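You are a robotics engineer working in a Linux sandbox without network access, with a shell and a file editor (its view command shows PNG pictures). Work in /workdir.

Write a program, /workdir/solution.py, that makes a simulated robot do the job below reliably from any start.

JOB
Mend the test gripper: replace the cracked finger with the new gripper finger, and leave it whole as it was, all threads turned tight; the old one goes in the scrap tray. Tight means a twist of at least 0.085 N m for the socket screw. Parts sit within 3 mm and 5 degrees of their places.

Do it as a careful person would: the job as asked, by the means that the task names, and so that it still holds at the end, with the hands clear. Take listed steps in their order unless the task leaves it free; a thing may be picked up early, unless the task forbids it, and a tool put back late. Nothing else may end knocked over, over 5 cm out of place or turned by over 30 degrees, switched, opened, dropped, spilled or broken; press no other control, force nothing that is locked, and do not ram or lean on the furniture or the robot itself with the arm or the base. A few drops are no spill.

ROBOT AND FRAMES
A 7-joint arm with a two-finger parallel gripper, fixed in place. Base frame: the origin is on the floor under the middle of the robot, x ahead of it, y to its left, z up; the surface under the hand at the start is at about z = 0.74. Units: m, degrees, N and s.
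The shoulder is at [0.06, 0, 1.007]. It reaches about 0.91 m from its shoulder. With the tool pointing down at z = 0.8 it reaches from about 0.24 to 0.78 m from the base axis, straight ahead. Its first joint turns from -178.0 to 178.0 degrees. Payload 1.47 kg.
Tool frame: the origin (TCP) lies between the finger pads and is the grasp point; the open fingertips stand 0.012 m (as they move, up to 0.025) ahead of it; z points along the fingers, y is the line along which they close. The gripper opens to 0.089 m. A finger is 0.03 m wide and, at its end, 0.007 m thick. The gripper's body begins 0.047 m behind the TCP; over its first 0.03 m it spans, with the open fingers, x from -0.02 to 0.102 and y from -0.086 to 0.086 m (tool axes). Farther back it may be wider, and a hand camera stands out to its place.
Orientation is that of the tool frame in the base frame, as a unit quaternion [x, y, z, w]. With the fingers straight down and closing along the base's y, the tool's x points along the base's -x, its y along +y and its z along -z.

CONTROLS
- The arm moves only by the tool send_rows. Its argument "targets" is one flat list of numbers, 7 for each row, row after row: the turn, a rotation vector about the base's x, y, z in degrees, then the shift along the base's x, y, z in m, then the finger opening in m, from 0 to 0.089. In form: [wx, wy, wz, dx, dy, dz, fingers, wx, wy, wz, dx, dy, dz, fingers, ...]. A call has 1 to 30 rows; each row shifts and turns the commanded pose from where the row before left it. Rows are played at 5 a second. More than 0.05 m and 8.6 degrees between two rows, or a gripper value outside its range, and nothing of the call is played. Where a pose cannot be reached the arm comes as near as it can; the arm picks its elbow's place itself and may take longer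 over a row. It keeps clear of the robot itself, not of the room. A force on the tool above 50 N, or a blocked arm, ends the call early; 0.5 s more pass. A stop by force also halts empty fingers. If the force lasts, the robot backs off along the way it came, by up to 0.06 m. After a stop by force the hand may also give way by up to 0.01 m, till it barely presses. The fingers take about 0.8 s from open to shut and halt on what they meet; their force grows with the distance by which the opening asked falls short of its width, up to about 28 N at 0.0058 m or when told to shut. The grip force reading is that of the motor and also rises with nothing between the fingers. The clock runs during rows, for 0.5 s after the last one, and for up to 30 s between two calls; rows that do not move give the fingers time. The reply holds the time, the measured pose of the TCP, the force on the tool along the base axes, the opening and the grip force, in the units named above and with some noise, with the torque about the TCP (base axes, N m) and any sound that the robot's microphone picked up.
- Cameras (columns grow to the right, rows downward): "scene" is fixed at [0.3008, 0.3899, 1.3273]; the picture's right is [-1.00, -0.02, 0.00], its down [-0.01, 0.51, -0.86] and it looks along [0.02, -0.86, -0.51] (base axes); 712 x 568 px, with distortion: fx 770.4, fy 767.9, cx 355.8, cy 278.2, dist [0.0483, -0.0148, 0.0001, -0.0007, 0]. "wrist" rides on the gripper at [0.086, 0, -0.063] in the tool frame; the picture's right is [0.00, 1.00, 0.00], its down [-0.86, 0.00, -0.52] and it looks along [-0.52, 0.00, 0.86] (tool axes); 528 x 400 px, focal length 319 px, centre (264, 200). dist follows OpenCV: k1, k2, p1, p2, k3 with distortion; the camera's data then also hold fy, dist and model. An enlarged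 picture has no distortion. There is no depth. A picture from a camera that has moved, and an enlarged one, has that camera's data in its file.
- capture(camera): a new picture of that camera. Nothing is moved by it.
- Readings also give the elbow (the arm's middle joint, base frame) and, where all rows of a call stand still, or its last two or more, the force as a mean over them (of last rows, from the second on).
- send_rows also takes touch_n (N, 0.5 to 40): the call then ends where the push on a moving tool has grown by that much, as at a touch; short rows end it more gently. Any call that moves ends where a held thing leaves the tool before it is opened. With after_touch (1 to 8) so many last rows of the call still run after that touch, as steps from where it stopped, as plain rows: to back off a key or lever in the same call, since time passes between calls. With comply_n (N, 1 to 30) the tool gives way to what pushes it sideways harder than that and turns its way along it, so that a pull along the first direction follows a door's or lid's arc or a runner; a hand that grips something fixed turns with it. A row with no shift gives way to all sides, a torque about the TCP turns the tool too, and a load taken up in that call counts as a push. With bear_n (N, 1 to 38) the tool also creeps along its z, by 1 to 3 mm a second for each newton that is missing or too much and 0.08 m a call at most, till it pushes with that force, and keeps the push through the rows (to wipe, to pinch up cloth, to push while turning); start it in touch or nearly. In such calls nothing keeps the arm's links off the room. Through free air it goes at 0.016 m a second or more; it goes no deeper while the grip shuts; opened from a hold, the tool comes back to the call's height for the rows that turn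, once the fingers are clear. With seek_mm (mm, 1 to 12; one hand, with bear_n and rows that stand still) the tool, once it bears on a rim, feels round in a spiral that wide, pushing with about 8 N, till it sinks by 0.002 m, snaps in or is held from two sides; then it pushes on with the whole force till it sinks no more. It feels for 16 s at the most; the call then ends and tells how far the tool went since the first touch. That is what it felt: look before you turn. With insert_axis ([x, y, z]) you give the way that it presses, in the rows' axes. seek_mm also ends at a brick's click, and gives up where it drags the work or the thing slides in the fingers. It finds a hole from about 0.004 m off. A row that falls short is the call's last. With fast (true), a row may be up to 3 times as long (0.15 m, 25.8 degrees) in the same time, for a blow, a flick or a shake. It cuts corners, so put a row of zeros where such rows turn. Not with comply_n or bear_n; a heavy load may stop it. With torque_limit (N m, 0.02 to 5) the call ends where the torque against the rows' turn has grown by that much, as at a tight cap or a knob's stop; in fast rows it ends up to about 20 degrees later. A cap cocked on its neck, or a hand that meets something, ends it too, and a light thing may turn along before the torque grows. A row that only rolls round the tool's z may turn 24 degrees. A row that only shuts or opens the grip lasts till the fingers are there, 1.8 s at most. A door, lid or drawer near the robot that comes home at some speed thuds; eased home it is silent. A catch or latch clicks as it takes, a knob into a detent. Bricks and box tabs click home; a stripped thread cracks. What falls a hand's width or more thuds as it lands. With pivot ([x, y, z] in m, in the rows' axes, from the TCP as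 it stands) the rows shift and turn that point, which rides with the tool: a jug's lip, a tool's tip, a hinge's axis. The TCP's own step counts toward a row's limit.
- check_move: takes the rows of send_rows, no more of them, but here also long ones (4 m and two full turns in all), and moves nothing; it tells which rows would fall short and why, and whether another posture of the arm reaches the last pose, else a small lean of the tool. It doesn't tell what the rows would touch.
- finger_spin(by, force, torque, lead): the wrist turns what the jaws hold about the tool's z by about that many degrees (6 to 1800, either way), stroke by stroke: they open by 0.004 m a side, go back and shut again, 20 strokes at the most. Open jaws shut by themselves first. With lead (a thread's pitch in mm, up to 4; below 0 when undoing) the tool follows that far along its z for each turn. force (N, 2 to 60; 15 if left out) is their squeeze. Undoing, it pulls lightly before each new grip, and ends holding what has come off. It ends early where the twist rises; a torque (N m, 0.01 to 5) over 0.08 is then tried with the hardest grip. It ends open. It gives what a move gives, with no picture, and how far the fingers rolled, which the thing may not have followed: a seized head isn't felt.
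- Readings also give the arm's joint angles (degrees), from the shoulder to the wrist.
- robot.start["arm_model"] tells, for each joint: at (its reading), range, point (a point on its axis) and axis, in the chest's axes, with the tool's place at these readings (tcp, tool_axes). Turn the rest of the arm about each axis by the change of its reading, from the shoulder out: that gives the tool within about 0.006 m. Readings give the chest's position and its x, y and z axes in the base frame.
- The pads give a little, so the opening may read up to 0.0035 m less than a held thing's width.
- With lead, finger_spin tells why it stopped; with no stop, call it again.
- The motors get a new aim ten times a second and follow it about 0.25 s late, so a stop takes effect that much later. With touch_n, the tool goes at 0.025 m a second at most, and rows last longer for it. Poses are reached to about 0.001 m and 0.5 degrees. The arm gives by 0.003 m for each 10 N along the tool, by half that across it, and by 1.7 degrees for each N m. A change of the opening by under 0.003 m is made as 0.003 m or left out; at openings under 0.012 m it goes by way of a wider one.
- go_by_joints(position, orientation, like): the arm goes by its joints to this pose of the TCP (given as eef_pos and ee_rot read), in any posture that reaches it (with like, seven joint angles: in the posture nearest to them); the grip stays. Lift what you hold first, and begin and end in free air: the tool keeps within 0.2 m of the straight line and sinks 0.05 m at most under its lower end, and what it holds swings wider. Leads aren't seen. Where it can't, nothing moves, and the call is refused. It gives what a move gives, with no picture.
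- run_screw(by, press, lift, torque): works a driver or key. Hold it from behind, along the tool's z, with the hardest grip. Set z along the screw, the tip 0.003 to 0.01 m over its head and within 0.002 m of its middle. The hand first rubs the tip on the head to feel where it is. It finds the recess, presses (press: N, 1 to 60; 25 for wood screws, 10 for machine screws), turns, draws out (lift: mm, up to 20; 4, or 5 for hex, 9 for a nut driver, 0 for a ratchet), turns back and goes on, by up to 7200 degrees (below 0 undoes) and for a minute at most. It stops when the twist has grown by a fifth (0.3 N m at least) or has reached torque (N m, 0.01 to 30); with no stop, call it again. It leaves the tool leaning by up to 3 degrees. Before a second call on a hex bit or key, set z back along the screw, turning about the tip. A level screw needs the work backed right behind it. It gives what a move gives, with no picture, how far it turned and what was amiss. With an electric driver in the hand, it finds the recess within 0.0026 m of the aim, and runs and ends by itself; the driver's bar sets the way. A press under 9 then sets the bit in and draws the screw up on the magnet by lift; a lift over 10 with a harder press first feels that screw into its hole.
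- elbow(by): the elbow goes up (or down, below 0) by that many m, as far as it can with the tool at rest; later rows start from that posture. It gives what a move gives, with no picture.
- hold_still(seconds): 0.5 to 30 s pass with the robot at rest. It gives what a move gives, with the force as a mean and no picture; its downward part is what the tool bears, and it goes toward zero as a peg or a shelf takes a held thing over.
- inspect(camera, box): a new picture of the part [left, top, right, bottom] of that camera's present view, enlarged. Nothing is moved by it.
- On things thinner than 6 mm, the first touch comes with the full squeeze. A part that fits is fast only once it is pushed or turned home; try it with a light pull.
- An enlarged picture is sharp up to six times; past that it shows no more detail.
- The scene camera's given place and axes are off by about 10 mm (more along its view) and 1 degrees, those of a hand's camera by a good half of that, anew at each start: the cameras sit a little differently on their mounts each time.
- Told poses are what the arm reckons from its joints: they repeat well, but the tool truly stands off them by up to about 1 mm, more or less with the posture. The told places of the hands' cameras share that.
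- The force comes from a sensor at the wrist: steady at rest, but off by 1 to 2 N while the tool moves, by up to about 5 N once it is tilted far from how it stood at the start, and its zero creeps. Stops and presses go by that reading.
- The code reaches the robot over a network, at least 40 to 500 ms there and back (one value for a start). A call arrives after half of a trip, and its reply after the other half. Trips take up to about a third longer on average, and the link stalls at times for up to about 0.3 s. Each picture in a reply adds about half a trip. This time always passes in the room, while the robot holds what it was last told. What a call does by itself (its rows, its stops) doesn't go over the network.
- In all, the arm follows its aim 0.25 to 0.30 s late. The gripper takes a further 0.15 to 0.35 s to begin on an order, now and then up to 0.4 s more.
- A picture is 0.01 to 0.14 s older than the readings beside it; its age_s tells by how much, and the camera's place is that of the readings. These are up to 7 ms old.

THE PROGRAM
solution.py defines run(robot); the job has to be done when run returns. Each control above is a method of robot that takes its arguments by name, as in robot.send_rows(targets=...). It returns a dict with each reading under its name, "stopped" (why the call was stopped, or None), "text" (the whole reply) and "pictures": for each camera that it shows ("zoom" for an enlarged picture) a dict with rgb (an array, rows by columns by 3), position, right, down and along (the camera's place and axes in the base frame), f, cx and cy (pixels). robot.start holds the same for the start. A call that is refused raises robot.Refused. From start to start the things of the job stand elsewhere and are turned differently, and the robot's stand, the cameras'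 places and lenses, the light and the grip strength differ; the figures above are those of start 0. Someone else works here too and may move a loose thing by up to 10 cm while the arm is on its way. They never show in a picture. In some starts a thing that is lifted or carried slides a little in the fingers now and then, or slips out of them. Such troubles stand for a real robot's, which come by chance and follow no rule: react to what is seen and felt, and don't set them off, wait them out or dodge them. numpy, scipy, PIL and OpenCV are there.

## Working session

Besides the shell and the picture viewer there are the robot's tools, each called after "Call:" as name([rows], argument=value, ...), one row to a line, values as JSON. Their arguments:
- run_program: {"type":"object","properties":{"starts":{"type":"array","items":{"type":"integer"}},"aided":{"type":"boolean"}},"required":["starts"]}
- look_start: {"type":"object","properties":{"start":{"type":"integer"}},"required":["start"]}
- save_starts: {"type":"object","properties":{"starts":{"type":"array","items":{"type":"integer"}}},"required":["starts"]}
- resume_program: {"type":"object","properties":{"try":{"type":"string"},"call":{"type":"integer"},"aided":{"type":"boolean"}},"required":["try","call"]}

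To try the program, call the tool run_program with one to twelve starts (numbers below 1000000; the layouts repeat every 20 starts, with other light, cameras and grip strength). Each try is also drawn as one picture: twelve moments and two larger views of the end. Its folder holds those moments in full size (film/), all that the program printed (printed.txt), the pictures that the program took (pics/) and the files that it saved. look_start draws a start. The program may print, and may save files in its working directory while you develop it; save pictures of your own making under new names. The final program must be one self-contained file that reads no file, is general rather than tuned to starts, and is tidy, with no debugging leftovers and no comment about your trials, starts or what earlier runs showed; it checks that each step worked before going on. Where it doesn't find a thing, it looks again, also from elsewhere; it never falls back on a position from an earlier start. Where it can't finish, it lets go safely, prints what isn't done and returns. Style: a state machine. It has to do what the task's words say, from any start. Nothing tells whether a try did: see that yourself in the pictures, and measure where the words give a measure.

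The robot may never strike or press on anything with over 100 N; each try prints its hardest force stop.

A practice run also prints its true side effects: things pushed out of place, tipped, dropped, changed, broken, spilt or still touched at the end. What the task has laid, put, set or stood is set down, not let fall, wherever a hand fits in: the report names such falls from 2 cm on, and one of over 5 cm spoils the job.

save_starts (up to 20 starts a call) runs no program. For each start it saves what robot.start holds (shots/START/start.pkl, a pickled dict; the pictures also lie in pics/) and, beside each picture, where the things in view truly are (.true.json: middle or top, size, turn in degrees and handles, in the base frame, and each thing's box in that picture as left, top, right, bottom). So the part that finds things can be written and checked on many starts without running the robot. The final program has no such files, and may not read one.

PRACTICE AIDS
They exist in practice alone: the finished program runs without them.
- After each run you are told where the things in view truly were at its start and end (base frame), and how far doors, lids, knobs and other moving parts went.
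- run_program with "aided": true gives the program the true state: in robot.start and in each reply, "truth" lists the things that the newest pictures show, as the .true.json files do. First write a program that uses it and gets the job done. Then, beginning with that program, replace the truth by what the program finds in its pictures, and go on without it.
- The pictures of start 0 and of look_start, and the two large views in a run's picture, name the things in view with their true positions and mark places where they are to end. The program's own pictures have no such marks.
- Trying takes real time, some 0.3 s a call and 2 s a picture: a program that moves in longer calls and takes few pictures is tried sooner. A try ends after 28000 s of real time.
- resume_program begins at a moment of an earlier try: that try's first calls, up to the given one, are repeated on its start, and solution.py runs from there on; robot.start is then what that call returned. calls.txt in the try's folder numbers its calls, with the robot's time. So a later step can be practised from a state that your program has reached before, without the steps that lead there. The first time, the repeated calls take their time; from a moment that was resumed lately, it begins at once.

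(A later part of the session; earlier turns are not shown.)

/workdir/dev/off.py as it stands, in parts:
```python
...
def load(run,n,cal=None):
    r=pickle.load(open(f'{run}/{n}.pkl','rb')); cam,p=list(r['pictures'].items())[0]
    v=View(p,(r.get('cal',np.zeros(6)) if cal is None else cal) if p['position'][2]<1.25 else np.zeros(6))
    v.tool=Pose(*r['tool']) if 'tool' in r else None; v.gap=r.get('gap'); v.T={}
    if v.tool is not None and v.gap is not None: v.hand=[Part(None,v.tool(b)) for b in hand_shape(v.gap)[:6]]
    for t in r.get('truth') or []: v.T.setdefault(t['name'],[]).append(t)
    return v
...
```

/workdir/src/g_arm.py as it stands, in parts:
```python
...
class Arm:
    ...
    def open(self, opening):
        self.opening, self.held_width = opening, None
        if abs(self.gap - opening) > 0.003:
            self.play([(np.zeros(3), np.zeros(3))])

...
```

Call:
run_program(starts=[3,4,15,10], aided=true)

```text
start 3: the program ran to its end; ended at 133 s after 79 calls; force stops 0; side effects: none; picture: runs/014_start3/film.png
truly, at the start (base frame, m): gripper finger middle [0.458, 0.197, 0.75], turned 26.0 degrees; socket screw middle [0.497, 0.407, 0.773], turned -45.0 degrees; socket screw middle [0.479, 0.388, 0.773], turned -45.0 degrees; cracked finger middle [0.46, 0.373, 0.778], turned -45.0 degrees; scrap top [0.329, 0.527, 0.744], turned -45.0 degrees; scrap tray middle [0.329, 0.527, 0.754], turned -45.0 degrees; hex key middle [0.648, 0.274, 0.797], turned -34.0 degrees; tool block middle [0.628, 0.29, 0.756], turned -34.0 degrees
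truly, at the end (base frame, m): gripper finger middle [0.458, 0.197, 0.75], turned 26.0 degrees; socket screw middle [0.497, 0.407, 0.773], turned -45.0 degrees; socket screw middle [0.479, 0.388, 0.773], turned -45.0 degrees; cracked finger middle [0.46, 0.373, 0.778], turned -45.0 degrees; scrap top [0.329, 0.527, 0.744], turned -45.0 degrees; hex key middle [0.628, 0.442, 0.748], turned -115.0 degrees; tool block middle [0.628, 0.289, 0.756], turned -34.0 degrees; scrap tray middle [0.329, 0.527, 0.754], turned -45.0 degrees; leaflet middle [0.61, 0.662, 0.873], turned -42.0 degrees; processor card middle [0.3, 0.722, 0.776], turned -45.0 degrees; plug-in relay middle [0.235, 0.667, 0.758], turned -45.0 degrees; plug-in relay middle [0.187, 0.619, 0.758], turned -45.0 degrees; card stand middle [0.302, 0.723, 0.748], turned -45.0 degrees
undo: the key's tip was not where it seemed
undo: the key's tip was not where it seemed
undo: the key's tip was not where it seemed
undo: the key's tip was not where it seemed
undo: the key's tip was not where it seemed
not done: the cracked finger is not in the scrap tray
not done: the new finger is not fitted
not done: the front screw is not tight in the new finger
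not done: the rear screw is not tight in the new finger
not done: the hex key is not back in its block
t 132.4 calls 79

start 4: the program ran to its end; ended at 289 s after 161 calls; force stops 0; side effects: none; picture: runs/014_start4/film.png
truly, at the start (base frame, m): gripper finger middle [0.171, -0.567, 0.75], turned 162.0 degrees; socket screw middle [0.336, -0.497, 0.773], turned -135.0 degrees; socket screw middle [0.317, -0.479, 0.773], turned -135.0 degrees; cracked finger middle [0.302, -0.46, 0.778], turned -135.0 degrees; scrap top [0.456, -0.329, 0.744], turned -135.0 degrees; plug-in relay middle [0.548, -0.187, 0.758], turned -135.0 degrees; motor driver middle [0.513, -0.11, 0.753], turned -135.0 degrees; scrap tray middle [0.456, -0.329, 0.754], turned -135.0 degrees; plug-in relay middle [0.596, -0.236, 0.758], turned -135.0 degrees; motor driver middle [0.562, -0.06, 0.755], turned -135.0 degrees; processor card middle [0.651, -0.3, 0.776], turned -135.0 degrees; card stand middle [0.653, -0.302, 0.748], turned -135.0 degrees; motor driver middle [0.612, -0.011, 0.753], turned -135.0 degrees; motor driver middle [0.661, 0.039, 0.755], turned -135.0 degrees
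truly, at the end (base frame, m): gripper finger middle [0.171, -0.567, 0.75], turned 162.0 degrees; socket screw middle [0.336, -0.497, 0.773], turned -135.0 degrees; socket screw middle [0.317, -0.479, 0.775], turned 96.0 degrees; cracked finger middle [0.302, -0.46, 0.778], turned -135.0 degrees; scrap top [0.456, -0.329, 0.744], turned -135.0 degrees; hex key middle [0.262, -0.678, 0.748], turned 63.0 degrees; tool block middle [0.333, -0.69, 0.756], turned -135.0 degrees; scrap tray middle [0.456, -0.329, 0.754], turned -135.0 degrees; leaflet middle [0.626, -0.672, 0.873], turned -134.0 degrees; processor card middle [0.651, -0.3, 0.776], turned -135.0 degrees; plug-in relay middle [0.596, -0.236, 0.758], turned -135.0 degrees; plug-in relay middle [0.548, -0.187, 0.758], turned -135.0 degrees
undo: the key did not go into the front screw
undo: the key did not go into the front screw
undo: the key did not go into the front screw
undo: the key did not go into the front screw
undo: the key did not go into the front screw
not done: the cracked finger is not in the scrap tray
not done: the new finger is not fitted
not done: the front screw is not tight in the new finger
not done: the rear screw is not tight in the new finger
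not done: the hex key is not back in its block
t 288.9 calls 161

start 15: the program ran to its end; ended at 514 s after 293 calls; force stops 0; side effects: none; picture: runs/014_start15/film.png
truly, at the start (base frame, m): gripper finger middle [0.548, 0.119, 0.75], turned -86.0 degrees; socket screw middle [0.568, 0.336, 0.773], turned -45.0 degrees; socket screw middle [0.549, 0.317, 0.773], turned -45.0 degrees; cracked finger middle [0.531, 0.302, 0.778], turned -45.0 degrees; scrap top [0.4, 0.456, 0.744], turned -45.0 degrees; scrap tray middle [0.4, 0.456, 0.754], turned -45.0 degrees; plug-in relay middle [0.258, 0.548, 0.758], turned -45.0 degrees; hex key middle [0.664, 0.152, 0.797], turned -48.0 degrees; plug-in relay middle [0.306, 0.596, 0.758], turned -45.0 degrees; tool block middle [0.648, 0.173, 0.756], turned -48.0 degrees
truly, at the end (base frame, m): gripper finger middle [0.582, 0.134, 0.75], turned 16.0 degrees; socket screw middle [0.566, 0.211, 0.744], turned 44.0 degrees; socket screw middle [0.566, 0.177, 0.754], turned 34.0 degrees; cracked finger middle [0.4, 0.456, 0.754], turned -45.0 degrees; scrap top [0.4, 0.456, 0.744], turned -45.0 degrees; hex key middle [0.666, 0.153, 0.797], turned -49.0 degrees; tool block middle [0.648, 0.173, 0.756], turned -48.0 degrees; scrap tray middle [0.4, 0.456, 0.754], turned -45.0 degrees
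fit_new: it slipped out of the fingers
not done: the new finger is not fitted
not done: the front screw is not tight in the new finger
not done: the rear screw is not tight in the new finger
t 514.3 calls 293

start 10: the program ran to its end; ended at 206 s after 125 calls; force stops 0; side effects: gr key is still touched; picture: runs/014_start10/film.png
truly, at the start (base frame, m): gripper finger middle [0.094, -0.467, 0.75], turned 85.0 degrees; socket screw middle [0.23, -0.462, 0.773], turned -135.0 degrees; socket screw middle [0.211, -0.443, 0.773], turned -135.0 degrees; cracked finger middle [0.196, -0.425, 0.778], turned -135.0 degrees; scrap top [0.35, -0.294, 0.744], turned -135.0 degrees; plug-in relay middle [0.442, -0.152, 0.758], turned -135.0 degrees; plug-in relay middle [0.49, -0.2, 0.758], turned -135.0 degrees; motor driver middle [0.407, -0.074, 0.753], turned -135.0 degrees; processor card middle [0.545, -0.265, 0.776], turned -135.0 degrees; motor driver middle [0.456, -0.025, 0.755], turned -135.0 degrees; card stand middle [0.547, -0.267, 0.748], turned -135.0 degrees; scrap tray middle [0.35, -0.294, 0.754], turned -135.0 degrees; motor driver middle [0.506, 0.025, 0.753], turned -135.0 degrees; motor driver middle [0.555, 0.074, 0.755], turned -135.0 degrees; motor driver middle [0.605, 0.124, 0.755], turned -135.0 degrees; leaflet middle [0.826, -0.247, 0.873], turned -135.0 degrees
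truly, at the end (base frame, m): gripper finger middle [0.094, -0.467, 0.75], turned 85.0 degrees; socket screw middle [0.23, -0.462, 0.773], turned -135.0 degrees; socket screw middle [0.212, -0.443, 0.778], turned 115.0 degrees; cracked finger middle [0.196, -0.425, 0.778], turned -135.0 degrees; scrap top [0.35, -0.294, 0.744], turned -135.0 degrees; hex key middle [0.207, -0.449, 0.829], turned 64.0 degrees; tool block middle [0.171, -0.589, 0.756], turned -138.0 degrees; scrap tray middle [0.35, -0.294, 0.754], turned -135.0 degrees; leaflet middle [0.347, -0.665, 0.873], turned -146.0 degrees; plug-in relay middle [0.49, -0.2, 0.758], turned -135.0 degrees; plug-in relay middle [0.442, -0.152, 0.758], turned -135.0 degrees; processor card middle [0.545, -0.265, 0.776], turned -135.0 degrees; card stand middle [0.547, -0.267, 0.748], turned -135.0 degrees; motor driver middle [0.407, -0.074, 0.753], turned -135.0 degrees
undo: a pose was out of reach
undo: a pose was out of reach
undo: a pose was out of reach
undo: a pose was out of reach
undo: a pose was out of reach
give_up: a pose was out of reach
not done: the cracked finger is not in the scrap tray
not done: the new finger is not fitted
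not done: the front screw is not tight in the new finger
not done: the rear screw is not tight in the new finger
not done: the hex key is not back in its block
t 206.0 calls 125
```

```bash
cd /workdir; echo ==3; cut -c1-200 runs/014_start3/notes.txt | head -40; echo ==4; cut -c1-200 runs/014_start4/notes.txt | head -75
```

```text
==3
[0 t0] FIND_GRIPPER
[1 t0]   search bench 0.8
[5 t11]   search bench 0.72
[5 t11] CALIBRATE
[21 t39]   cal [1.0, 9.8, -4.1, -7.2, 0.8, 5.8] worst 0.3 z 792.5
[21 t39] SURVEY
[25 t47]   search red 0.9
[25 t47]    find the scrap tray [-18.9, 203.0, 0.0] y-0.4 q[0.71, 0.82]
[25 t47]   search cream 0.86
[25 t47]    find the key's block [21.1, -175.3, 0.0] y-79.2 q[0.82, 0.94]
[25 t47]   search blue 0.82
[25 t47]    find the new finger [-149.6, -84.9, 0.0] y71.1 q[0.94, 0.98]
[29 t59]    sight_screws [[[-0.3, 1.0], [-1.1, 1.8]], [[-0.3, 0.8], [-1.0, 1.6]]]
[29 t59] TAKE_KEY
[31 t63]    confirm the key's block [21.2, -175.2, 0.0] y-79.3 q0.81
[32 t63]    see_standing_key lean [-1.3, -1.4] s0.97 q1.00 true tilt 2
[37 t74] UNDO
[40 t78]    see_held [-2.7, 0.2, 98.5] was [-0.1, 0.0, 92.8] lean [-0.7, 0.1] q0.75 true centre [0.6, 0.1, 41.5]
[44 t84]    lower -5.4
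[45 t86] !! Trouble the key's tip was not where it seemed
[45 t86] UNDO
[48 t88]    see_held [-2.6, 0.2, 98.5] was [-2.7, 0.2, 98.5] lean [-0.7, 0.1] q0.86 true centre [0.6, 0.0, 42.2]
[51 t94]    lower -5.5
[52 t95] !! Trouble the key's tip was not where it seemed
[52 t95] UNDO
[55 t97]    see_held [-2.8, 0.1, 98.5] was [-2.6, 0.2, 98.5] lean [-0.7, 0.1] q0.85 true centre [0.4, 0.4, 41.8]
[58 t103]    lower -5.5
[59 t105] !! Trouble the key's tip was not where it seemed
[59 t105] UNDO
[62 t106]    see_held [-2.5, 0.1, 98.5] was [-2.8, 0.1, 98.5] lean [-0.7, 0.1] q0.86 true centre [0.7, -0.1, 42.4]
[68 t116]    lower -5.5
[69 t117] !! Trouble the key's tip was not where it seemed
[69 t117] UNDO
[72 t119]    see_held [-2.7, 0.1, 98.5] was [-2.5, 0.1, 98.5] lean [-0.8, 0.1] q0.85 true centre [0.4, -0.1, 42.1]
[75 t125]    lower -5.6
[76 t126] !! Trouble the key's tip was not where it seemed
[76 t126] GIVE_UP
[79 t132]    heard: thud, thud
==4
[0 t0] FIND_GRIPPER
[1 t0]   search bench 0.81
[5 t10]   search bench 0.85
[5 t10] CALIBRATE
[21 t33]   cal [11.8, 5.5, -4.5, -3.3, -7.4, 2.0] worst 0.2 z 793.0
[21 t33] SURVEY
[25 t40]   search red 0.93
[25 t40]    find the scrap tray [-19.8, 206.4, 0.0] y179.9 q[0.94, 0.93]
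[25 t40]   search cream 0.89
[25 t40]    find the key's block [147.5, -137.4, 0.0] y-90.2 q[0.93, 0.91]
[25 t40]   search blue 0.96
[25 t40]    find the new finger [-40.4, -197.8, 0.0] y-62.9 q[0.91, 0.99]
[29 t51]    sight_screws [[[-0.3, 1.0], [-1.4, 1.2]], [[-0.2, 0.9], [-1.3, 1.2]]]
[29 t51] TAKE_KEY
[31 t55]    confirm the key's block [147.3, -138.6, 0.0] y-90.1 q0.75
[32 t55]    see_standing_key lean [-1.5, 1.3] s0.99 q0.96 true tilt 2
[37 t64] UNDO
[40 t68]    see_held [-16.2, 0.7, 91.8] was [-16.9, 0.5, 91.8] lean [9.8, -0.1] q0.89 true centre [-6.3, -0.2, 40.6]
[43 t72]    lower -0.6
[43 t72]    touched_at [-15.8, 0.7, 91.2]
[49 t87]    swing (75,) stiff False tip [-0.0, -0.8, 5.6] F[-0.5, 0.3, 3.8]
[50 t88] !! Trouble the key did not go into the front screw
[50 t88] UNDO
[53 t94]    see_held [-18.1, 0.3, 97.3] was [-15.8, 0.7, 91.2] lean [9.8, 0.0] q0.87 true centre [-6.5, -0.5, 47.1]
[57 t100]    lower -0.4
[57 t100]    touched_at [-17.8, 0.3, 96.9]
[66 t118]    swing (75,) stiff False tip [0.7, -0.6, -0.2] F[-0.2, -1.0, 3.6]
[74 t130]    swing (75,) stiff False tip [1.2, -0.9, -0.3] F[-0.4, 0.1, 3.3]
[75 t132]    swing (75,) stiff False tip [2.2, -1.4, -2.6] F[0.1, -1.5, -0.9]
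[76 t135]    swing (75,) stiff False tip [4.3, -2.5, -5.9] F[1.2, -2.6, 4.2]
[77 t136] !! Trouble the key did not go into the front screw
[77 t136] UNDO
[80 t138]    see_held [-11.9, 0.4, 96.9] was [-17.8, 0.3, 96.9] lean [6.7, -0.1] q0.85 true centre [-6.3, 0.1, 47.7]
[85 t145]    lower 1.2
[85 t145]    touched_at [-12.6, 0.4, 98.0]
[91 t160]    swing (75,) stiff False tip [0.5, 0.9, -0.8] F[1.8, 1.2, 4.3]
[92 t163]    swing (75,) stiff False tip [-0.5, -0.2, -0.7] F[-1.3, 2.4, 6.2]
[93 t165]    swing (75,) stiff False tip [0.1, -1.0, -0.4] F[-1.2, 0.3, 4.2]
[94 t168]    swing (75,) stiff False tip [0.8, -0.3, -0.1] F[-0.2, 0.5, 3.4]
[103 t187]    swing (75,) stiff False tip [0.7, -0.8, 2.2] F[-1.0, 0.3, 4.2]
[104 t188] !! Trouble the key did not go into the front screw
[104 t188] UNDO
[107 t194]    see_held [-11.2, -0.2, 110.1] was [-12.6, 0.4, 98.0] lean [3.2, 0.1] q0.81 true centre [-2.8, -0.3, 56.8]
[111 t200]    lower -2.9
[111 t200]    touched_at [-9.5, -0.2, 107.3]
[117 t215]    swing (75,) stiff False tip [1.0, -0.2, 0.6] F[-0.3, 1.0, 4.2]
[122 t224]    swing (75,) stiff False tip [2.2, -0.1, 0.8] F[-0.3, 0.4, 3.4]
[129 t235]    swing (75,) stiff False tip [0.4, 0.5, 0.8] F[0.1, 0.8, 3.6]
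[137 t246]    swing (75,) stiff False tip [0.9, 0.7, 1.0] F[-1.4, 1.4, 5.5]
[142 t255]    swing (75,) stiff False tip [1.2, 0.1, 1.5] F[-1.5, 0.9, 4.0]
[143 t256] !! Trouble the key did not go into the front screw
[143 t256] UNDO
[146 t262]    see_held [-4.3, -0.0, 107.3] was [-9.5, -0.2, 107.3] lean [0.3, -0.0] q0.88 true centre [-3.5, -0.7, 56.7]
[151 t269]    lower 0.0
[151 t269]    touched_at [-4.3, -0.0, 107.4]
[157 t284]    swing (75,) stiff False tip [-0.3, -0.3, 3.2] F[-0.5, 1.2, 3.6]
[158 t284] !! Trouble the key did not go into the front screw
[158 t284] GIVE_UP
[160 t287]    heard: thud
[161 t289]    heard: thud
```

```bash
cd /workdir; echo ==15; cut -c1-170 runs/014_start15/notes.txt; echo ==10;  cut -c1-170 runs/014_start10/notes.txt
```

```text
==15
[0 t0] FIND_GRIPPER
[1 t0]   search bench 0.71
[5 t10]   search bench 0.78
[5 t10] CALIBRATE
[21 t35]   cal [-6.2, -0.4, 7.0, -1.1, 3.2, -0.1] worst 0.1 z 792.7
[21 t35] SURVEY
[25 t42]   search red 0.88
[25 t42]    find the scrap tray [-20.3, 206.0, 0.0] y-0.4 q[0.82, 0.7]
[25 t42]   search cream 0.86
[25 t42]    find the key's block [-48.5, -169.2, 0.0] y-93.7 q[0.7, 0.87]
[25 t42]   search blue 0.99
[25 t42]    find the new finger [-130.6, -161.7, 0.0] y-41.3 q[0.87, 0.99]
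[29 t53]    sight_screws [[[-1.3, 2.6], [-2.1, 3.1]], [[-0.8, -0.6], [-2.1, 2.9]]]
[29 t53] TURN_NEW
[32 t58]    confirm the new finger [-128.6, -164.0, 0.0] y-41.2 q0.91
[40 t74] TAKE_KEY
[43 t79]    confirm the key's block [-46.1, -171.2, 0.0] y-93.7 q0.91
[44 t79]    see_standing_key lean [-1.6, -0.8] s0.97 q0.85 true tilt 2
[49 t88] UNDO
[52 t92]    see_held [-0.2, -0.0, 93.0] was [0.1, 0.4, 93.0] lean [0.1, -0.1] q0.91 true centre [0.1, -0.4, 42.0]
[58 t100]    lower -0.1
[58 t100]    touched_at [-0.2, -0.0, 92.9]
[65 t116]    swing (75,) stiff False tip [1.5, 0.1, -0.2] F[-0.1, 0.1, 3.8]
[73 t128]    swing (75,) stiff False tip [1.0, -0.8, -0.2] F[0.1, 0.0, 3.7]
[80 t139]    swing (75,) stiff False tip [0.1, 0.6, -3.6] F[-2.4, 1.0, 3.1]
[82 t148]    swing (255.0,) stiff False tip [-0.3, 1.1, -3.0] F[-1.7, -0.5, 3.9]
[84 t148]    see_held [-0.8, -0.7, 92.9] was [-0.2, -0.0, 92.9] lean [0.6, 0.0] q0.91 true centre [0.3, 0.4, 41.9]
[88 t155]    see_standing_key lean [-0.1, 0.5] s0.91 q0.89 true tilt 0
[92 t164]    stroke stiff False turned 585 tip [-0.6, -0.1, -0.0] F[-1.6, 0.0, 3.2] T-0.01
[96 t170]    see_standing_key lean [-0.0, 0.7] s0.93 q0.91 true tilt 0
[99 t176]    stroke stiff False turned 769 tip [-1.2, 1.0, -0.1] F[-2.5, 0.2, 3.1] T-0.01
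[103 t182]    see_standing_key lean [0.1, 1.0] s0.92 q0.88 true tilt 0
[107 t191]    stroke stiff False turned 1104 tip [-1.2, 0.8, -0.2] F[-2.1, -0.1, 2.9] T-0.01
[111 t197]    see_standing_key lean [-0.2, 0.7] s0.92 q0.87 true tilt 0
[114 t203]    stroke stiff False turned 1284 tip [-1.4, 0.6, -0.2] F[-1.3, 0.5, 3.1] T0.0
[118 t208]    see_standing_key lean [0.1, 1.0] s0.92 q0.92 true tilt 0
[122 t218]    stroke stiff False turned 1618 tip [0.0, 0.1, -0.5] F[-0.9, -0.9, 3.3] T0.0
[126 t223]    see_standing_key lean [1.7, -2.6] s0.92 q0.92 true tilt 4
[130 t232]    stroke stiff False turned 1955 tip [-0.6, 0.9, -2.1] F[-1.2, 0.2, 2.8] T0.0
[131 t234] UNDO
[134 t237]    see_held [0.4, -0.2, 93.3] was [0.4, 0.3, 93.3] lean [0.7, 0.0] q0.88 true centre [1.6, -0.5, 41.3]
[137 t242]    lower -1.4
[137 t242]    touched_at [1.1, -0.2, 91.9]
[143 t258]    swing (75,) stiff False tip [2.3, -1.4, 0.1] F[-0.2, 0.1, 3.4]
[148 t267]    swing (75,) stiff False tip [2.4, -1.1, 0.0] F[-0.5, -0.4, 4.1]
[154 t277]    swing (75,) stiff False tip [-0.1, 0.0, -1.3] F[-1.1, 1.5, 3.0]
[155 t280]    swing (75,) stiff False tip [0.8, 0.5, -3.4] F[-0.3, 2.9, 2.1]
[157 t286]    swing (180.0,) stiff False tip [-1.0, 1.5, -3.3] F[-3.5, -0.6, 2.7]
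[159 t286]    see_held [-3.4, -0.8, 91.9] was [1.1, -0.2, 91.9] lean [2.7, 0.1] q0.86 true centre [1.5, 0.2, 40.6]
[163 t293]    see_standing_key lean [0.3, 0.3] s0.92 q0.86 true tilt 0
[166 t299]    stroke stiff False turned 361 tip [-1.1, 0.4, -0.5] F[-1.4, 0.1, 3.4] T0.0
[170 t305]    see_standing_key lean [-0.0, 0.9] s0.92 q0.85 true tilt 0
[174 t314]    stroke stiff False turned 691 tip [-0.5, -0.2, -0.3] F[-1.7, 0.0, 2.7] T-0.01
[178 t320]    see_standing_key lean [0.0, 0.8] s0.92 q0.90 true tilt 0
[181 t327]    stroke stiff False turned 870 tip [-1.0, 0.5, 0.0] F[-0.9, 0.6, 4.9] T-0.01
[185 t332]    see_standing_key lean [-0.0, 0.7] s0.91 q0.90 true tilt 0
[189 t342]    stroke stiff False turned 1199 tip [-0.1, 0.6, -0.5] F[-1.3, 0.6, 2.2] T-0.01
[193 t347]    see_standing_key lean [0.1, 0.4] s0.92 q0.93 true tilt 0
[196 t354]    stroke stiff False turned 1378 tip [-1.1, 0.1, -0.2] F[-1.9, -0.4, 2.8] T-0.01
[200 t359]    see_standing_key lean [-0.0, 0.8] s0.92 q0.89 true tilt 0
[204 t369]    stroke stiff False turned 1707 tip [-0.0, -0.3, -0.8] F[-1.2, -0.1, 2.8] T0.01
[208 t374]    see_standing_key lean [0.4, 0.9] s0.93 q0.90 true tilt 0
[211 t380]    stroke stiff False turned 1885 tip [-0.6, 0.5, -0.7] F[-1.0, -0.6, 3.4] T0.0
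[215 t385]    see_standing_key lean [0.1, 0.8] s0.93 q0.84 true tilt 0
[219 t395]    stroke stiff False turned 2214 tip [0.3, 0.2, -0.2] F[-0.6, 0.7, 3.0] T0.0
[220 t396] STOW_KEY
[223 t402]    see_held [-0.4, -0.4, 99.7] was [-0.1, -0.9, 92.9] lean [1.2, -0.1] q0.72 true centre [-0.4, -0.3, 48.3]
[224 t402]    confirm the key's block [-46.2, -171.0, 0.0] y-93.8 q0.96
[226 t405]    lower -6.1
[229 t410] TAKE_SCREW
[233 t421]    sight_screws [[[-0.5, -1.2], [-0.4, 1.6]], [[-0.2, -1.1], [-0.1, 1.8]]]
[233 t421]    measure_screws [[-0.2, 0.2, 3.3], [-0.3, 0.3, 3.3]] q[0.93, 0.87, 0.91, 0.93] yaw 45.35
[240 t432] INSERT_SCREW
[243 t436]    see_held [-11.6, -0.1, 47.9] was [-2.6, 0.0, 37.8] lean [0.6, 0.1] q0.84 true centre [-2.3, -0.9, 26.3]
[244 t436]    confirm the new finger [-122.5, -127.9, 0.0] y60.4 q0.97
[247 t441]    lower -6.6
[250 t445] TAKE_SCREW
[254 t454]    sight_screws [[[-0.4, -0.9], [-0.2, 1.9]]]
[254 t454]    measure_screws [[-0.5, 0.4, 3.2]] q[0.92, 0.96] yaw 45.35
[259 t464] INSERT_SCREW
[262 t467]    see_held [-5.9, -0.1, 47.4] was [1.9, 0.0, 37.7] lean [-0.4, 0.1] q0.91 true centre [2.7, -0.7, 25.7]
[263 t467]    confirm the new finger [-122.2, -127.9, 0.0] y60.4 q0.85
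[269 t474]    lower -5.8
[272 t478] TAKE_OLD
[277 t488] SCRAP_OLD
[279 t491]    confirm the scrap tray [-17.2, 204.4, 0.0] y-0.2 q0.94
[281 t491]    see_held [44.1, -0.1, 29.4] was [41.4, 0.0, 29.4] lean [0.3, -0.1] q0.83 true centre [4.2, -2.7, 19.8]
[285 t499] TAKE_NEW
[287 t504]    confirm the new finger [-122.5, -128.1, 0.0] y60.3 q0.76
[291 t511] FIT_NEW
[292 t513] !! Dropped it slipped out of the fingers
[292 t513] GIVE_UP
==10
[0 t0] FIND_GRIPPER
[1 t0]   search bench 0.81
[5 t10]   search bench 0.7
[5 t10] CALIBRATE
[21 t32]   cal [3.9, -0.1, 3.4, -3.6, 2.0, -12.6] worst 0.6 z 791.6
[21 t32] SURVEY
[25 t39]   search red 0.92
[25 t39]    find the scrap tray [-20.0, 207.0, 0.0] y179.7 q[0.78, 0.88]
[25 t39]   search cream 0.87
[25 t39]    find the key's block [59.0, -128.0, 0.0] y-93.4 q[0.88, 0.81]
[25 t39]   search blue 0.92
[25 t39]    find the new finger [-112.0, -117.3, 0.0] y-140.1 q[0.81, 0.96]
[29 t49]    sight_screws [[[-1.7, 3.3], [-1.7, 2.8]], [[-1.3, 0.3], [-1.9, 2.6]]]
[29 t49] TAKE_KEY
[31 t53]    confirm the key's block [61.3, -131.0, 0.0] y-93.6 q0.75
[32 t53]    see_standing_key lean [-0.7, 1.6] s0.97 q1.00 true tilt 2
[37 t62] UNDO
[40 t65]    see_held [-0.4, 0.7, 93.3] was [-0.3, 0.6, 93.3] lean [-0.2, 0.2] q0.92 true centre [-1.8, -1.0, 42.7]
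[44 t70]    lower 0.2
[44 t70]    touched_at [-0.5, 0.7, 93.5]
[53 t87]    swing (75,) stiff False tip [0.6, -0.5, -0.3] F[-0.3, -0.1, 5.3]
[54 t90]    swing (75,) stiff False tip [-0.7, 0.5, -3.2] F[0.1, 1.0, 2.8]
[56 t96]    swing (180.0,) stiff False tip [-0.5, 2.0, -2.8] F[1.6, 0.8, 4.2]
[58 t96]    see_held [-0.9, 0.2, 93.5] was [-0.5, 0.7, 93.5] lean [-0.1, 0.3] q0.95 true centre [-1.5, -1.1, 42.7]
[62 t101]    see_standing_key lean [0.6, 0.1] s0.93 q0.89 true tilt 0
[65 t107]    stroke stiff False turned 369 tip [1.1, 2.0, 0.6] F[-1.0, 3.6, 2.2] T-0.03
[69 t112]    see_standing_key lean [1.3, -1.6] s0.93 q0.89 true tilt 2
[73 t122]    stroke stiff False turned 687 tip [0.3, 0.5, 0.8] F[1.1, 1.8, 3.8] T-0.03
[77 t126]    see_standing_key lean [0.3, -0.7] s0.93 q0.97 true tilt 1
[80 t132]    stroke stiff False turned 864 tip [0.4, 1.7, 0.4] F[-0.4, 4.1, 3.3] T-0.03
[84 t137]    see_standing_key lean [0.3, 0.1] s0.92 q0.96 true tilt 0
[88 t146]    stroke stiff False turned 1178 tip [0.5, 0.3, 0.9] F[2.2, 1.3, 1.7] T-0.02
[92 t151]    see_standing_key lean [0.4, -0.1] s0.93 q0.85 true tilt 0
[95 t157]    stroke stiff False turned 1356 tip [0.7, 1.8, 0.6] F[-0.1, 3.6, 4.8] T-0.03
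[99 t162]    see_standing_key lean [1.1, 0.5] s0.91 q0.88 true tilt 1
[103 t171]    stroke stiff False turned 1670 tip [0.9, 0.7, 0.1] F[-0.1, 2.9, 4.1] T-0.01
[107 t176]    see_standing_key lean [0.1, -0.3] s0.93 q0.87 true tilt 0
[110 t182]    stroke stiff False turned 1845 tip [0.6, 1.5, 0.0] F[0.0, 2.6, 2.0] T-0.02
[114 t187]    see_standing_key lean [1.4, 0.1] s0.95 q0.64 true tilt 0
[118 t196]    stroke stiff False turned 2157 tip [0.3, 0.4, 0.8] F[1.1, -0.3, 1.7] T-0.02
[119 t198] UNDO
[120 t200] !! Trouble a pose was out of reach
[120 t200] UNDO
[121 t201] !! Trouble a pose was out of reach
[121 t201] UNDO
[122 t202] !! Trouble a pose was out of reach
[122 t202] UNDO
[123 t203] !! Trouble a pose was out of reach
[123 t203] UNDO
[124 t204] !! Trouble a pose was out of reach
[124 t204] GIVE_UP
[125 t206] !! Trouble a pose was out of reach
```

```bash
cd /workdir; python3 dev/fv.py 014_start3 3 520 39 40 014_start15:27 29 242 243 261 262 223
```

```text
(no output)
```

View /workdir/dev/m.png

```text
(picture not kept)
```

```bash
cd /workdir; W=150 python3 dev/lg.py 014_start10 118 121 q | cut -c1-420; W=20 python3 dev/lg.py 014_start15 85 99 q | cut -c1-230
```

```text
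118 undo t196.3 r14 bear=3 torq=0.35 p[212.3, -444.3, 879.0] y110 F[1.1, -0.3, 1.7] T[-0.07, -0.11, -0.02] g15.5 q[33.7, -63.1, -84.8, 119.3, -64.0, 81.3, -138.1] 
119 undo t197.7 r4  p[212.1, -444.6, 893.3] y110 F[0.2, 0.1, -0.4] T[0.01, 0.02, -0.02] g15.5 q[33.3, -62.3, -83.2, 118.5, -62.5, 82.5, -138.6] 
120 undo t199.9 r30  p[209.3, -450.1, 893.4] y154 F[0.1, 0.1, -0.3] T[0.01, 0.01, -0.02] g15.5 q[43.2, -95.9, -66.6, 115.5, -85.3, 113.8, -175.2] out of reach, approached as far as the arm can: row 8 (row 8: joint 7 at its end (1 is at the shoulder); short by 0.001 m and 7.0 degrees)
121 undo t201.0 r30  p[209.2, -450.1, 893.6] y154 F[0.2, 0.0, -0.3] T[0.01, 0.03, -0.02] g15.5 q[43.1, -95.9, -66.6, 115.6, -85.3, 113.8, -175.1] out of reach, approached as far as the arm can: row 2 (row 2: joint 7 at its end (1 is at the shoulder); short by 0.001 m and 7.0 degrees)
85 undo t151.3 r1  p[549.2, 317.5, 873.7] y-162 F[-0.1, 0.2, -0.2] T[-0.03, -0.01, -0.01] g88.3 q[24.1, 27.2, 10.7, 96.7, -6.1, 56.7, -161.3] 
86 undo t152.6 r2  p[551.8, 317.3, 902.0] y-162 F[-0.2, 0.2, -0.3] T[-0.01, -0.04, 0.0] g88.3 q[23.4, 25.7, 11.2, 94.0, -5.2, 60.8, -161.6] 
87 undo t155.0 r8  p[551.1, 317.1, 901.4] y18 F[-0.3, 0.3, 0.0] T[-0.05, -0.07, -0.01] g88.3 q[45.5, 26.1, -15.5, 94.0, 8.2, 61.1, 9.7] 
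89 undo t157.4 r7  p[552.0, 317.3, 901.3] y-145 F[-0.1, 0.2, -0.1] T[-0.03, -0.02, 0.0] g88.3 q[67.5, 32.7, -43.9, 93.1, 24.9, 64.4, 161.9] 
90 undo t158.5 r2  p[550.5, 317.1, 874.2] y-144 F[-0.2, 0.0, -0.1] T[-0.01, -0.04, 0.0] g88.3 q[67.5, 34.1, -42.8, 95.5, 25.9, 60.6, 161.1] 
91 undo t160.4 r1  p[550.3, 317.2, 874.2] y-144 F[-0.1, 0.2, -0.1] T[0.03, -0.01, -0.01] g15.5 q[67.5, 34.1, -42.8, 95.6, 25.9, 60.6, 161.0] 
92 undo t164.5 r14 bear=3 torq=0.35 p[550.4, 317.7, 875.1] y-171 F[-1.6, 0.0, 3.2] T[-0.06, 0.13, -0.01] g15.5 q[16.8, 28.5, 19.5, 95.6, -10.9, 58.1, -149.0] 
93 undo t166.4 r1  p[550.5, 316.6, 873.0] y-171 F[0.0, 0.3, -0.4] T[-0.04, -0.01, 0.0] g88.7 q[16.5, 28.3, 19.5, 96.3, -10.6, 57.3, -149.2] 
94 undo t167.5 r2  p[550.7, 317.0, 904.6] y-171 F[-0.2, 0.2, -0.3] T[-0.02, -0.03, 0.0] g88.7 q[16.4, 26.2, 20.0, 94.1, -10.3, 61.4, -149.3] 
95 undo t169.9 r8  p[550.7, 317.3, 904.6] y8 F[0.0, -0.2, -0.8] T[0.02, 0.01, 0.0] g88.7 q[37.6, 25.2, -5.6, 93.9, 2.7, 61.2, 23.0] 
97 undo t171.3 r2  p[550.3, 316.7, 875.0] y8 F[-0.1, -0.1, -0.1] T[0.02, -0.02, 0.0] g88.7 q[39.3, 27.0, -7.6, 96.4, 4.0, 56.9, 22.3] 
98 undo t173.2 r1  p[550.5, 317.4, 875.1] y8 F[-1.0, -0.7, -0.3] T[-0.09, 0.06, 0.0] g15.5 q[39.3, 27.2, -7.6, 96.1, 4.0, 57.2, 22.4] 
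99 undo t176.1 r9 bear=3 torq=0.35 p[550.3, 318.2, 875.5] y-157 F[-2.5, 0.2, 3.1] T[-0.05, 0.2, -0.01] g15.5 q[10.5, 29.9, 27.3, 95.4, -15.5, 58.9, -160.0] 
```

```bash
cd /workdir; cat > dev/qs.py <<'E'
import json,sys,numpy as np
from scipy.spatial.transform import Rotation as Rot
last=None
for l in open(f'/workdir/runs/{sys.argv[1]}/log.jsonl'):
    e=json.loads(l); r=e['reply']
    if 'joint angles' not in r or not int(sys.argv[2])<=e['n']<=int(sys.argv[3]): continue
    t=np.reshape(e['args'].get('targets',[0]*7),(-1,7)); z=t[:,2].sum()
    if abs(z)>30 or e['call']!='send_rows': print(e['n'],e['call'][:4],f"turn {z:.0f}",np.round(r['joint angles']).astype(int).tolist(),'el',r['elbow'][2])
E
python3 dev/qs.py 014_start10 30 119; python3 dev/qs.py 014_start15 120 225; python3 - <<'E'
import pickle
s=pickle.load(open('/workdir/shots/0/start.pkl','rb')); print(s['arm_model']['range'])
E
```

```text
30 send turn 86 [58, -48, -120, 84, -42, 72, -10] el 1.1828
38 send turn 97 [35, -47, -94, 113, -50, 72, -89] el 1.203
46 send turn -217 [50, -11, -120, 122, -12, 53, 106] el 1.2889
47 send turn -67 [57, -8, -128, 124, -7, 52, 170] el 1.293
53 send turn 75 [46, -16, -114, 124, -19, 51, 104] el 1.2818
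54 send turn 75 [36, -29, -102, 123, -35, 57, 40] el 1.258
55 send turn 150 [32, -56, -88, 121, -59, 74, -94] el 1.172
61 send turn -180 [33, -21, -99, 122, -26, 56, 34] el 1.277
65 send turn 208 [33, -61, -86, 120, -62, 79, -151] el 1.1521
68 send turn -180 [33, -23, -99, 121, -27, 58, 7] el 1.2739
70 send turn -165 [52, -8, -121, 123, -9, 54, 159] el 1.2931
73 send turn 333 [34, -63, -85, 119, -64, 81, -138] el 1.1437
76 send turn -180 [32, -25, -96, 122, -30, 59, 22] el 1.2701
80 send turn 195 [34, -61, -86, 119, -63, 80, -153] el 1.15
83 send turn -180 [33, -24, -98, 121, -28, 59, 6] el 1.2719
85 send turn -166 [51, -8, -121, 122, -9, 54, 158] el 1.2931
88 send turn 332 [34, -63, -86, 119, -63, 81, -138] el 1.146
91 send turn -180 [31, -25, -96, 121, -29, 59, 21] el 1.2699
95 send turn 195 [33, -62, -86, 119, -62, 80, -153] el 1.15
98 send turn -180 [32, -23, -98, 121, -27, 58, 5] el 1.2729
100 send turn -167 [51, -8, -120, 123, -9, 54, 158] el 1.293
103 send turn 332 [34, -63, -85, 119, -63, 81, -139] el 1.1439
106 send turn -180 [32, -25, -96, 121, -30, 60, 21] el 1.2699
110 send turn 194 [34, -62, -86, 119, -62, 80, -153] el 1.1501
113 send turn -180 [32, -23, -97, 121, -27, 59, 5] el 1.2751
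115 send turn -167 [50, -7, -120, 123, -8, 54, 158] el 1.2941
118 send turn 333 [34, -63, -85, 119, -64, 81, -138] el 1.144
122 send turn 335 [-2, 34, 43, 95, -26, 61, -152] el 1.2281
125 send turn -180 [22, 25, 13, 94, -7, 62, 18] el 1.25
127 send turn -154 [42, 25, -11, 94, 5, 62, 165] el 1.2502
130 send turn 336 [-4, 35, 46, 95, -28, 62, -152] el 1.2249
132 send turn -63 [4, 34, 33, 87, -20, 65, -97] el 1.2259
139 send turn -212 [36, 31, -3, 88, 1, 62, 106] el 1.2321
140 send turn -58 [44, 32, -13, 87, 8, 63, 160] el 1.2291
143 send turn 75 [34, 32, 0, 88, -1, 59, 91] el 1.2279
145 send turn -75 [44, 33, -13, 85, 7, 64, 161] el 1.2261
148 send turn 75 [34, 32, 0, 89, -1, 59, 91] el 1.229
150 send turn -75 [43, 32, -13, 86, 7, 63, 160] el 1.2281
154 send turn 75 [34, 32, 0, 89, -1, 59, 91] el 1.2291
155 send turn 75 [23, 32, 13, 90, -8, 58, 20] el 1.229
156 send turn 150 [4, 39, 39, 86, -26, 64, -120] el 1.208
162 send turn -180 [24, 31, 13, 86, -9, 63, 20] el 1.233
166 send turn 192 [-1, 41, 46, 87, -32, 65, -159] el 1.2042
169 send turn -180 [22, 31, 15, 86, -9, 64, 8] el 1.2311
171 send turn -164 [43, 31, -13, 86, 7, 64, 162] el 1.2319
174 send turn 334 [0, 40, 45, 87, -31, 65, -150] el 1.2062
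177 send turn -180 [22, 31, 14, 86, -8, 64, 17] el 1.233
181 send turn 190 [-1, 41, 47, 87, -32, 65, -159] el 1.2041
184 send turn -179 [22, 31, 15, 86, -9, 65, 8] el 1.2311
186 send turn -164 [43, 31, -13, 86, 7, 64, 162] el 1.2322
189 send turn 334 [0, 41, 45, 87, -30, 66, -150] el 1.2048
192 send turn -180 [22, 31, 14, 86, -8, 64, 18] el 1.2329
196 send turn 190 [0, 41, 46, 86, -32, 66, -159] el 1.2031
199 send turn -180 [22, 31, 15, 86, -9, 65, 8] el 1.233
201 send turn -164 [43, 30, -12, 86, 7, 64, 162] el 1.2339
204 send turn 334 [0, 41, 45, 87, -31, 66, -150] el 1.205
207 send turn -180 [22, 30, 14, 86, -8, 64, 17] el 1.2339
211 send turn 189 [-1, 41, 47, 87, -32, 66, -159] el 1.2042
214 send turn -180 [21, 31, 16, 86, -8, 64, 8] el 1.233
216 send turn -164 [42, 30, -12, 86, 7, 65, 162] el 1.2329
219 send turn 334 [0, 40, 46, 87, -31, 65, -150] el 1.2068
221 send turn -159 [4, 35, 14, 82, -9, 64, -22] el 1.217
[[-175.0, 175.0], [-116.0, 118.0], [-175.0, 175.0], [-3.0, 181.0], [-175.0, 175.0], [-95.0, 178.0], [-175.0, 175.0]]
```

```bash
cd /workdir; W=60 python3 dev/lg.py 014_start4 37 86 @key | sed -e 's/inse=.*pivo=[^]]*]//; s/inse=[^]]*]//; s/ undo//' | cut -c1-200; python3 dev/fv.py 014_start4 4 390 39 40 52 53 79 80 106 107
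```

```text
37 take_key t64.3 r4  p[312.6, -706.5, 875.1] y-46 F[0.1, -0.3, -0.6] T[0.05, 0.01, 0.01] g15.6 |hex k [-8, -1, 41] y-135 t2 
38 t67.8 r14  p[297.6, -515.7, 898.1] y43 F[0.3, 0.4, -1.0] T[-0.05, 0.05, 0.0] g15.6 |hex k [-6, 0, 41] y-47 t0 
41 t70.0 r5  p[326.3, -488.1, 892.3] y43 F[0.1, 0.2, -0.7] T[-0.04, 0.01, 0.0] g15.6 |hex k [-7, 0, 41] y-47 t0 
42 t70.8 r1  p[325.8, -487.8, 876.6] y43 F[0.1, 0.3, -1.0] T[-0.04, -0.01, 0.0] g15.6 |hex k [-6, 0, 41] y-47 t0 
43 t72.3 r4 touc=3 p[326.1, -488.3, 870.6] y43 F[0.2, 0.5, 0.1] T[-0.04, 0.04, 0.0] g15.6 |hex k [-7, 0, 41] y-47 t0 stopped in row 4: the force on the tool changed by as much a
44 t73.4 r2  p[325.8, -488.5, 890.7] y43 F[0.0, 0.3, -0.7] T[-0.04, -0.01, -0.01] g15.6 |hex k [-7, 0, 41] y-47 t0 
45 t80.1 r30  p[316.9, -482.7, 893.1] y-174 F[-0.5, -0.2, 0.4] T[0.01, -0.09, -0.01] g15.6 |hex k [-8, 1, 47] y96 t3 
46 t82.4 r8  p[314.8, -481.3, 894.3] y133 F[-0.3, 0.2, 0.0] T[-0.04, -0.05, 0.0] g15.6 |hex k [-6, 1, 47] y43 t3 
47 t83.2 r1  p[316.8, -480.0, 882.3] y133 F[-0.3, 0.6, 4.7] T[-0.03, -0.04, 0.01] g15.6 |hex k [-6, 2, 47] y43 t3 
48 t84.5 r3 bear=4  p[316.9, -480.0, 882.3] y133 F[-0.1, 0.2, 4.2] T[-0.07, -0.04, 0.0] g15.6 |hex k [-7, 2, 47] y43 t3 
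49 t87.2 r10 bear=4  torq=0.12 p[316.8, -480.2, 882.2] y-152 F[-0.5, 0.3, 3.8] T[0.05, -0.03, 0.0] g15.6 |hex k [-8, 0, 46] y118 t3 
50 t88.0 r1  p[317.3, -479.7, 892.4] y-152 F[-0.2, 0.0, -0.2] T[0.01, -0.03, 0.01] g15.6 |hex k [-8, 1, 47] y118 t3 
51 t94.3 r28  p[299.2, -516.4, 897.5] y43 F[0.3, 0.4, -0.4] T[-0.05, 0.03, 0.0] g15.6 |hex k [-6, 0, 47] y-47 t3 
54 t97.0 r5  p[327.0, -487.3, 898.2] y43 F[0.2, 0.2, -0.5] T[-0.04, 0.02, 0.0] g15.6 |hex k [-6, 0, 47] y-47 t3 
55 t97.8 r1  p[327.0, -488.2, 882.3] y43 F[0.1, 0.1, -0.6] T[-0.02, 0.01, 0.0] g15.6 |hex k [-6, -1, 47] y-47 t3 
56 t98.7 r1  p[327.1, -488.0, 882.3] y43 F[0.3, 0.2, -0.5] T[-0.03, 0.04, 0.0] g15.6 |hex k [-5, 0, 47] y-47 t3 
57 t100.2 r4 touc=3 p[327.0, -487.3, 876.5] y43 F[0.0, 0.4, 0.1] T[-0.05, 0.03, 0.0] g15.6 |hex k [-6, 0, 47] y-47 t3 stopped in row 4: the force on the tool changed by as much a
58 t101.2 r2  p[326.7, -486.8, 896.3] y43 F[0.4, 0.5, -0.5] T[-0.07, 0.05, 0.0] g15.6 |hex k [-6, -1, 47] y-47 t3 
59 t108.0 r30  p[318.6, -481.6, 899.5] y-168 F[-0.7, 0.1, -0.4] T[0.01, -0.08, 0.0] g15.6 |hex k [-8, 1, 47] y102 t3 
60 t110.5 r9  p[316.2, -479.6, 900.4] y133 F[-0.1, 0.0, -0.2] T[0.01, -0.01, -0.01] g15.6 |hex k [-7, 1, 47] y43 t3 
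61 t111.5 r1  p[316.8, -479.4, 885.3] y133 F[-0.3, 0.3, -0.4] T[-0.05, -0.05, 0.0] g15.6 |hex k [-7, 2, 47] y43 t3 
62 t112.4 r1  p[316.5, -479.6, 885.4] y133 F[-0.2, 0.4, -0.2] T[-0.06, -0.03, 0.0] g15.6 |hex k [-6, 1, 47] y43 t3 
63 t113.3 r1  p[315.3, -478.5, 885.2] y133 F[-0.5, 0.2, -0.4] T[-0.03, -0.08, -0.01] g15.6 |hex k [-7, 1, 47] y43 t3 
64 t114.2 r1  p[316.7, -479.5, 885.1] y133 F[-0.2, 0.4, -0.4] T[-0.06, -0.04, 0.0] g15.6 |hex k [-6, 2, 47] y43 t3 
65 t115.5 r3 bear=4  p[316.4, -479.6, 882.3] y133 F[-0.3, 1.0, 3.8] T[0.04, -0.04, 0.0] g15.6 |hex k [-7, 2, 47] y43 t3 
66 t118.1 r10 bear=4  torq=0.12 p[317.0, -480.6, 882.3] y-152 F[-0.2, -1.0, 3.6] T[-0.09, -0.08, 0.01] g15.6 |hex k [-8, 1, 47] y118 t3 
67 t119.1 r1  p[316.8, -480.9, 892.4] y-152 F[-0.4, 0.1, 0.1] T[-0.01, -0.05, 0.01] g15.6 |hex k [-8, 1, 47] y118 t3 
68 t122.2 r12  p[317.6, -479.1, 897.9] y133 F[-0.5, 0.2, -0.5] T[-0.03, -0.08, -0.02] g15.6 |hex k [-7, 2, 46] y43 t3 
69 t123.0 r1  p[315.8, -479.0, 885.6] y133 F[-0.4, 0.3, -0.4] T[-0.02, -0.06, -0.01] g15.6 |hex k [-7, 2, 47] y43 t3 
70 t123.9 r1  p[317.6, -480.1, 885.4] y133 F[-0.3, 0.0, -0.3] T[0.0, -0.04, -0.01] g15.6 |hex k [-6, 1, 47] y43 t3 
71 t124.8 r1  p[316.8, -479.0, 886.1] y133 F[-0.4, 0.0, -0.2] T[0.0, -0.05, 0.0] g15.6 |hex k [-7, 2, 47] y43 t3 
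72 t125.7 r1  p[317.3, -480.0, 886.1] y133 F[-0.4, 0.4, -0.6] T[-0.05, -0.05, 0.01] g15.6 |hex k [-6, 1, 47] y43 t3 
73 t127.0 r3 bear=4  p[316.7, -480.3, 882.6] y133 F[0.2, 0.3, 2.1] T[0.0, -0.09, -0.01] g15.6 |hex k [-7, 1, 47] y43 t3 
74 t129.6 r10 bear=4  torq=0.12 p[316.4, -481.8, 882.2] y-152 F[-0.4, 0.1, 3.3] T[0.02, -0.02, -0.01] g15.6 |hex k [-8, 0, 47] y118 t3 
75 t132.3 r10 bear=4  torq=0.12 p[318.7, -483.1, 879.9] y-77 F[0.1, -1.5, -0.9] T[-0.06, 0.0, 0.02] g15.6 |hex k [-8, 0, 46] y-167 t2 
76 t134.9 r10 bear=4  torq=0.12 p[318.5, -482.5, 876.6] y-2 F[1.2, -2.6, 4.2] T[-0.23, -0.08, 0.01] g15.6 |hex k [-7, 0, 47] y-92 t4 
77 t136.0 r1  p[317.7, -480.3, 884.7] y-2 F[0.5, 0.0, -0.7] T[0.0, 0.06, 0.01] g15.6 |hex k [-7, 0, 47] y-92 t3 
78 t138.5 r9  p[299.4, -516.4, 903.1] y43 F[0.1, 0.0, -0.5] T[0.0, 0.02, 0.02] g15.6 |hex k [-6, 0, 48] y-47 t3 
81 t141.1 r4  p[327.3, -488.0, 896.7] y43 F[0.1, 0.2, -0.6] T[-0.03, 0.01, 0.01] g15.6 |hex k [-6, 0, 47] y-47 t0 
82 t142.0 r1  p[326.8, -488.8, 881.5] y43 F[0.0, 0.2, -0.7] T[-0.05, -0.02, 0.0] g15.6 |hex k [-6, 0, 47] y-47 t0 
83 t142.9 r1  p[326.4, -487.6, 880.7] y43 F[-0.1, 0.4, -0.5] T[-0.06, -0.02, 0.0] g15.6 |hex k [-6, 0, 47] y-47 t0 
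84 t143.7 r1  p[326.5, -488.6, 880.6] y43 F[0.2, 0.3, -0.6] T[-0.05, 0.03, 0.01] g15.6 |hex k [-6, 0, 47] y-47 t0 
85 t145.2 r4 touc=3 p[326.6, -488.7, 876.8] y43 F[-0.1, 0.4, 0.0] T[-0.01, -0.01, 0.01] g15.6 |hex k [-6, 0, 47] y-47 t0 stopped in row 4: the force on the tool changed by as much a
86 t146.2 r2  p[326.5, -488.1, 897.0] y43 F[0.2, 0.4, -0.6] T[-0.06, 0.03, 0.01] g15.6 |hex k [-6, 0, 48] y-47 t0 
```

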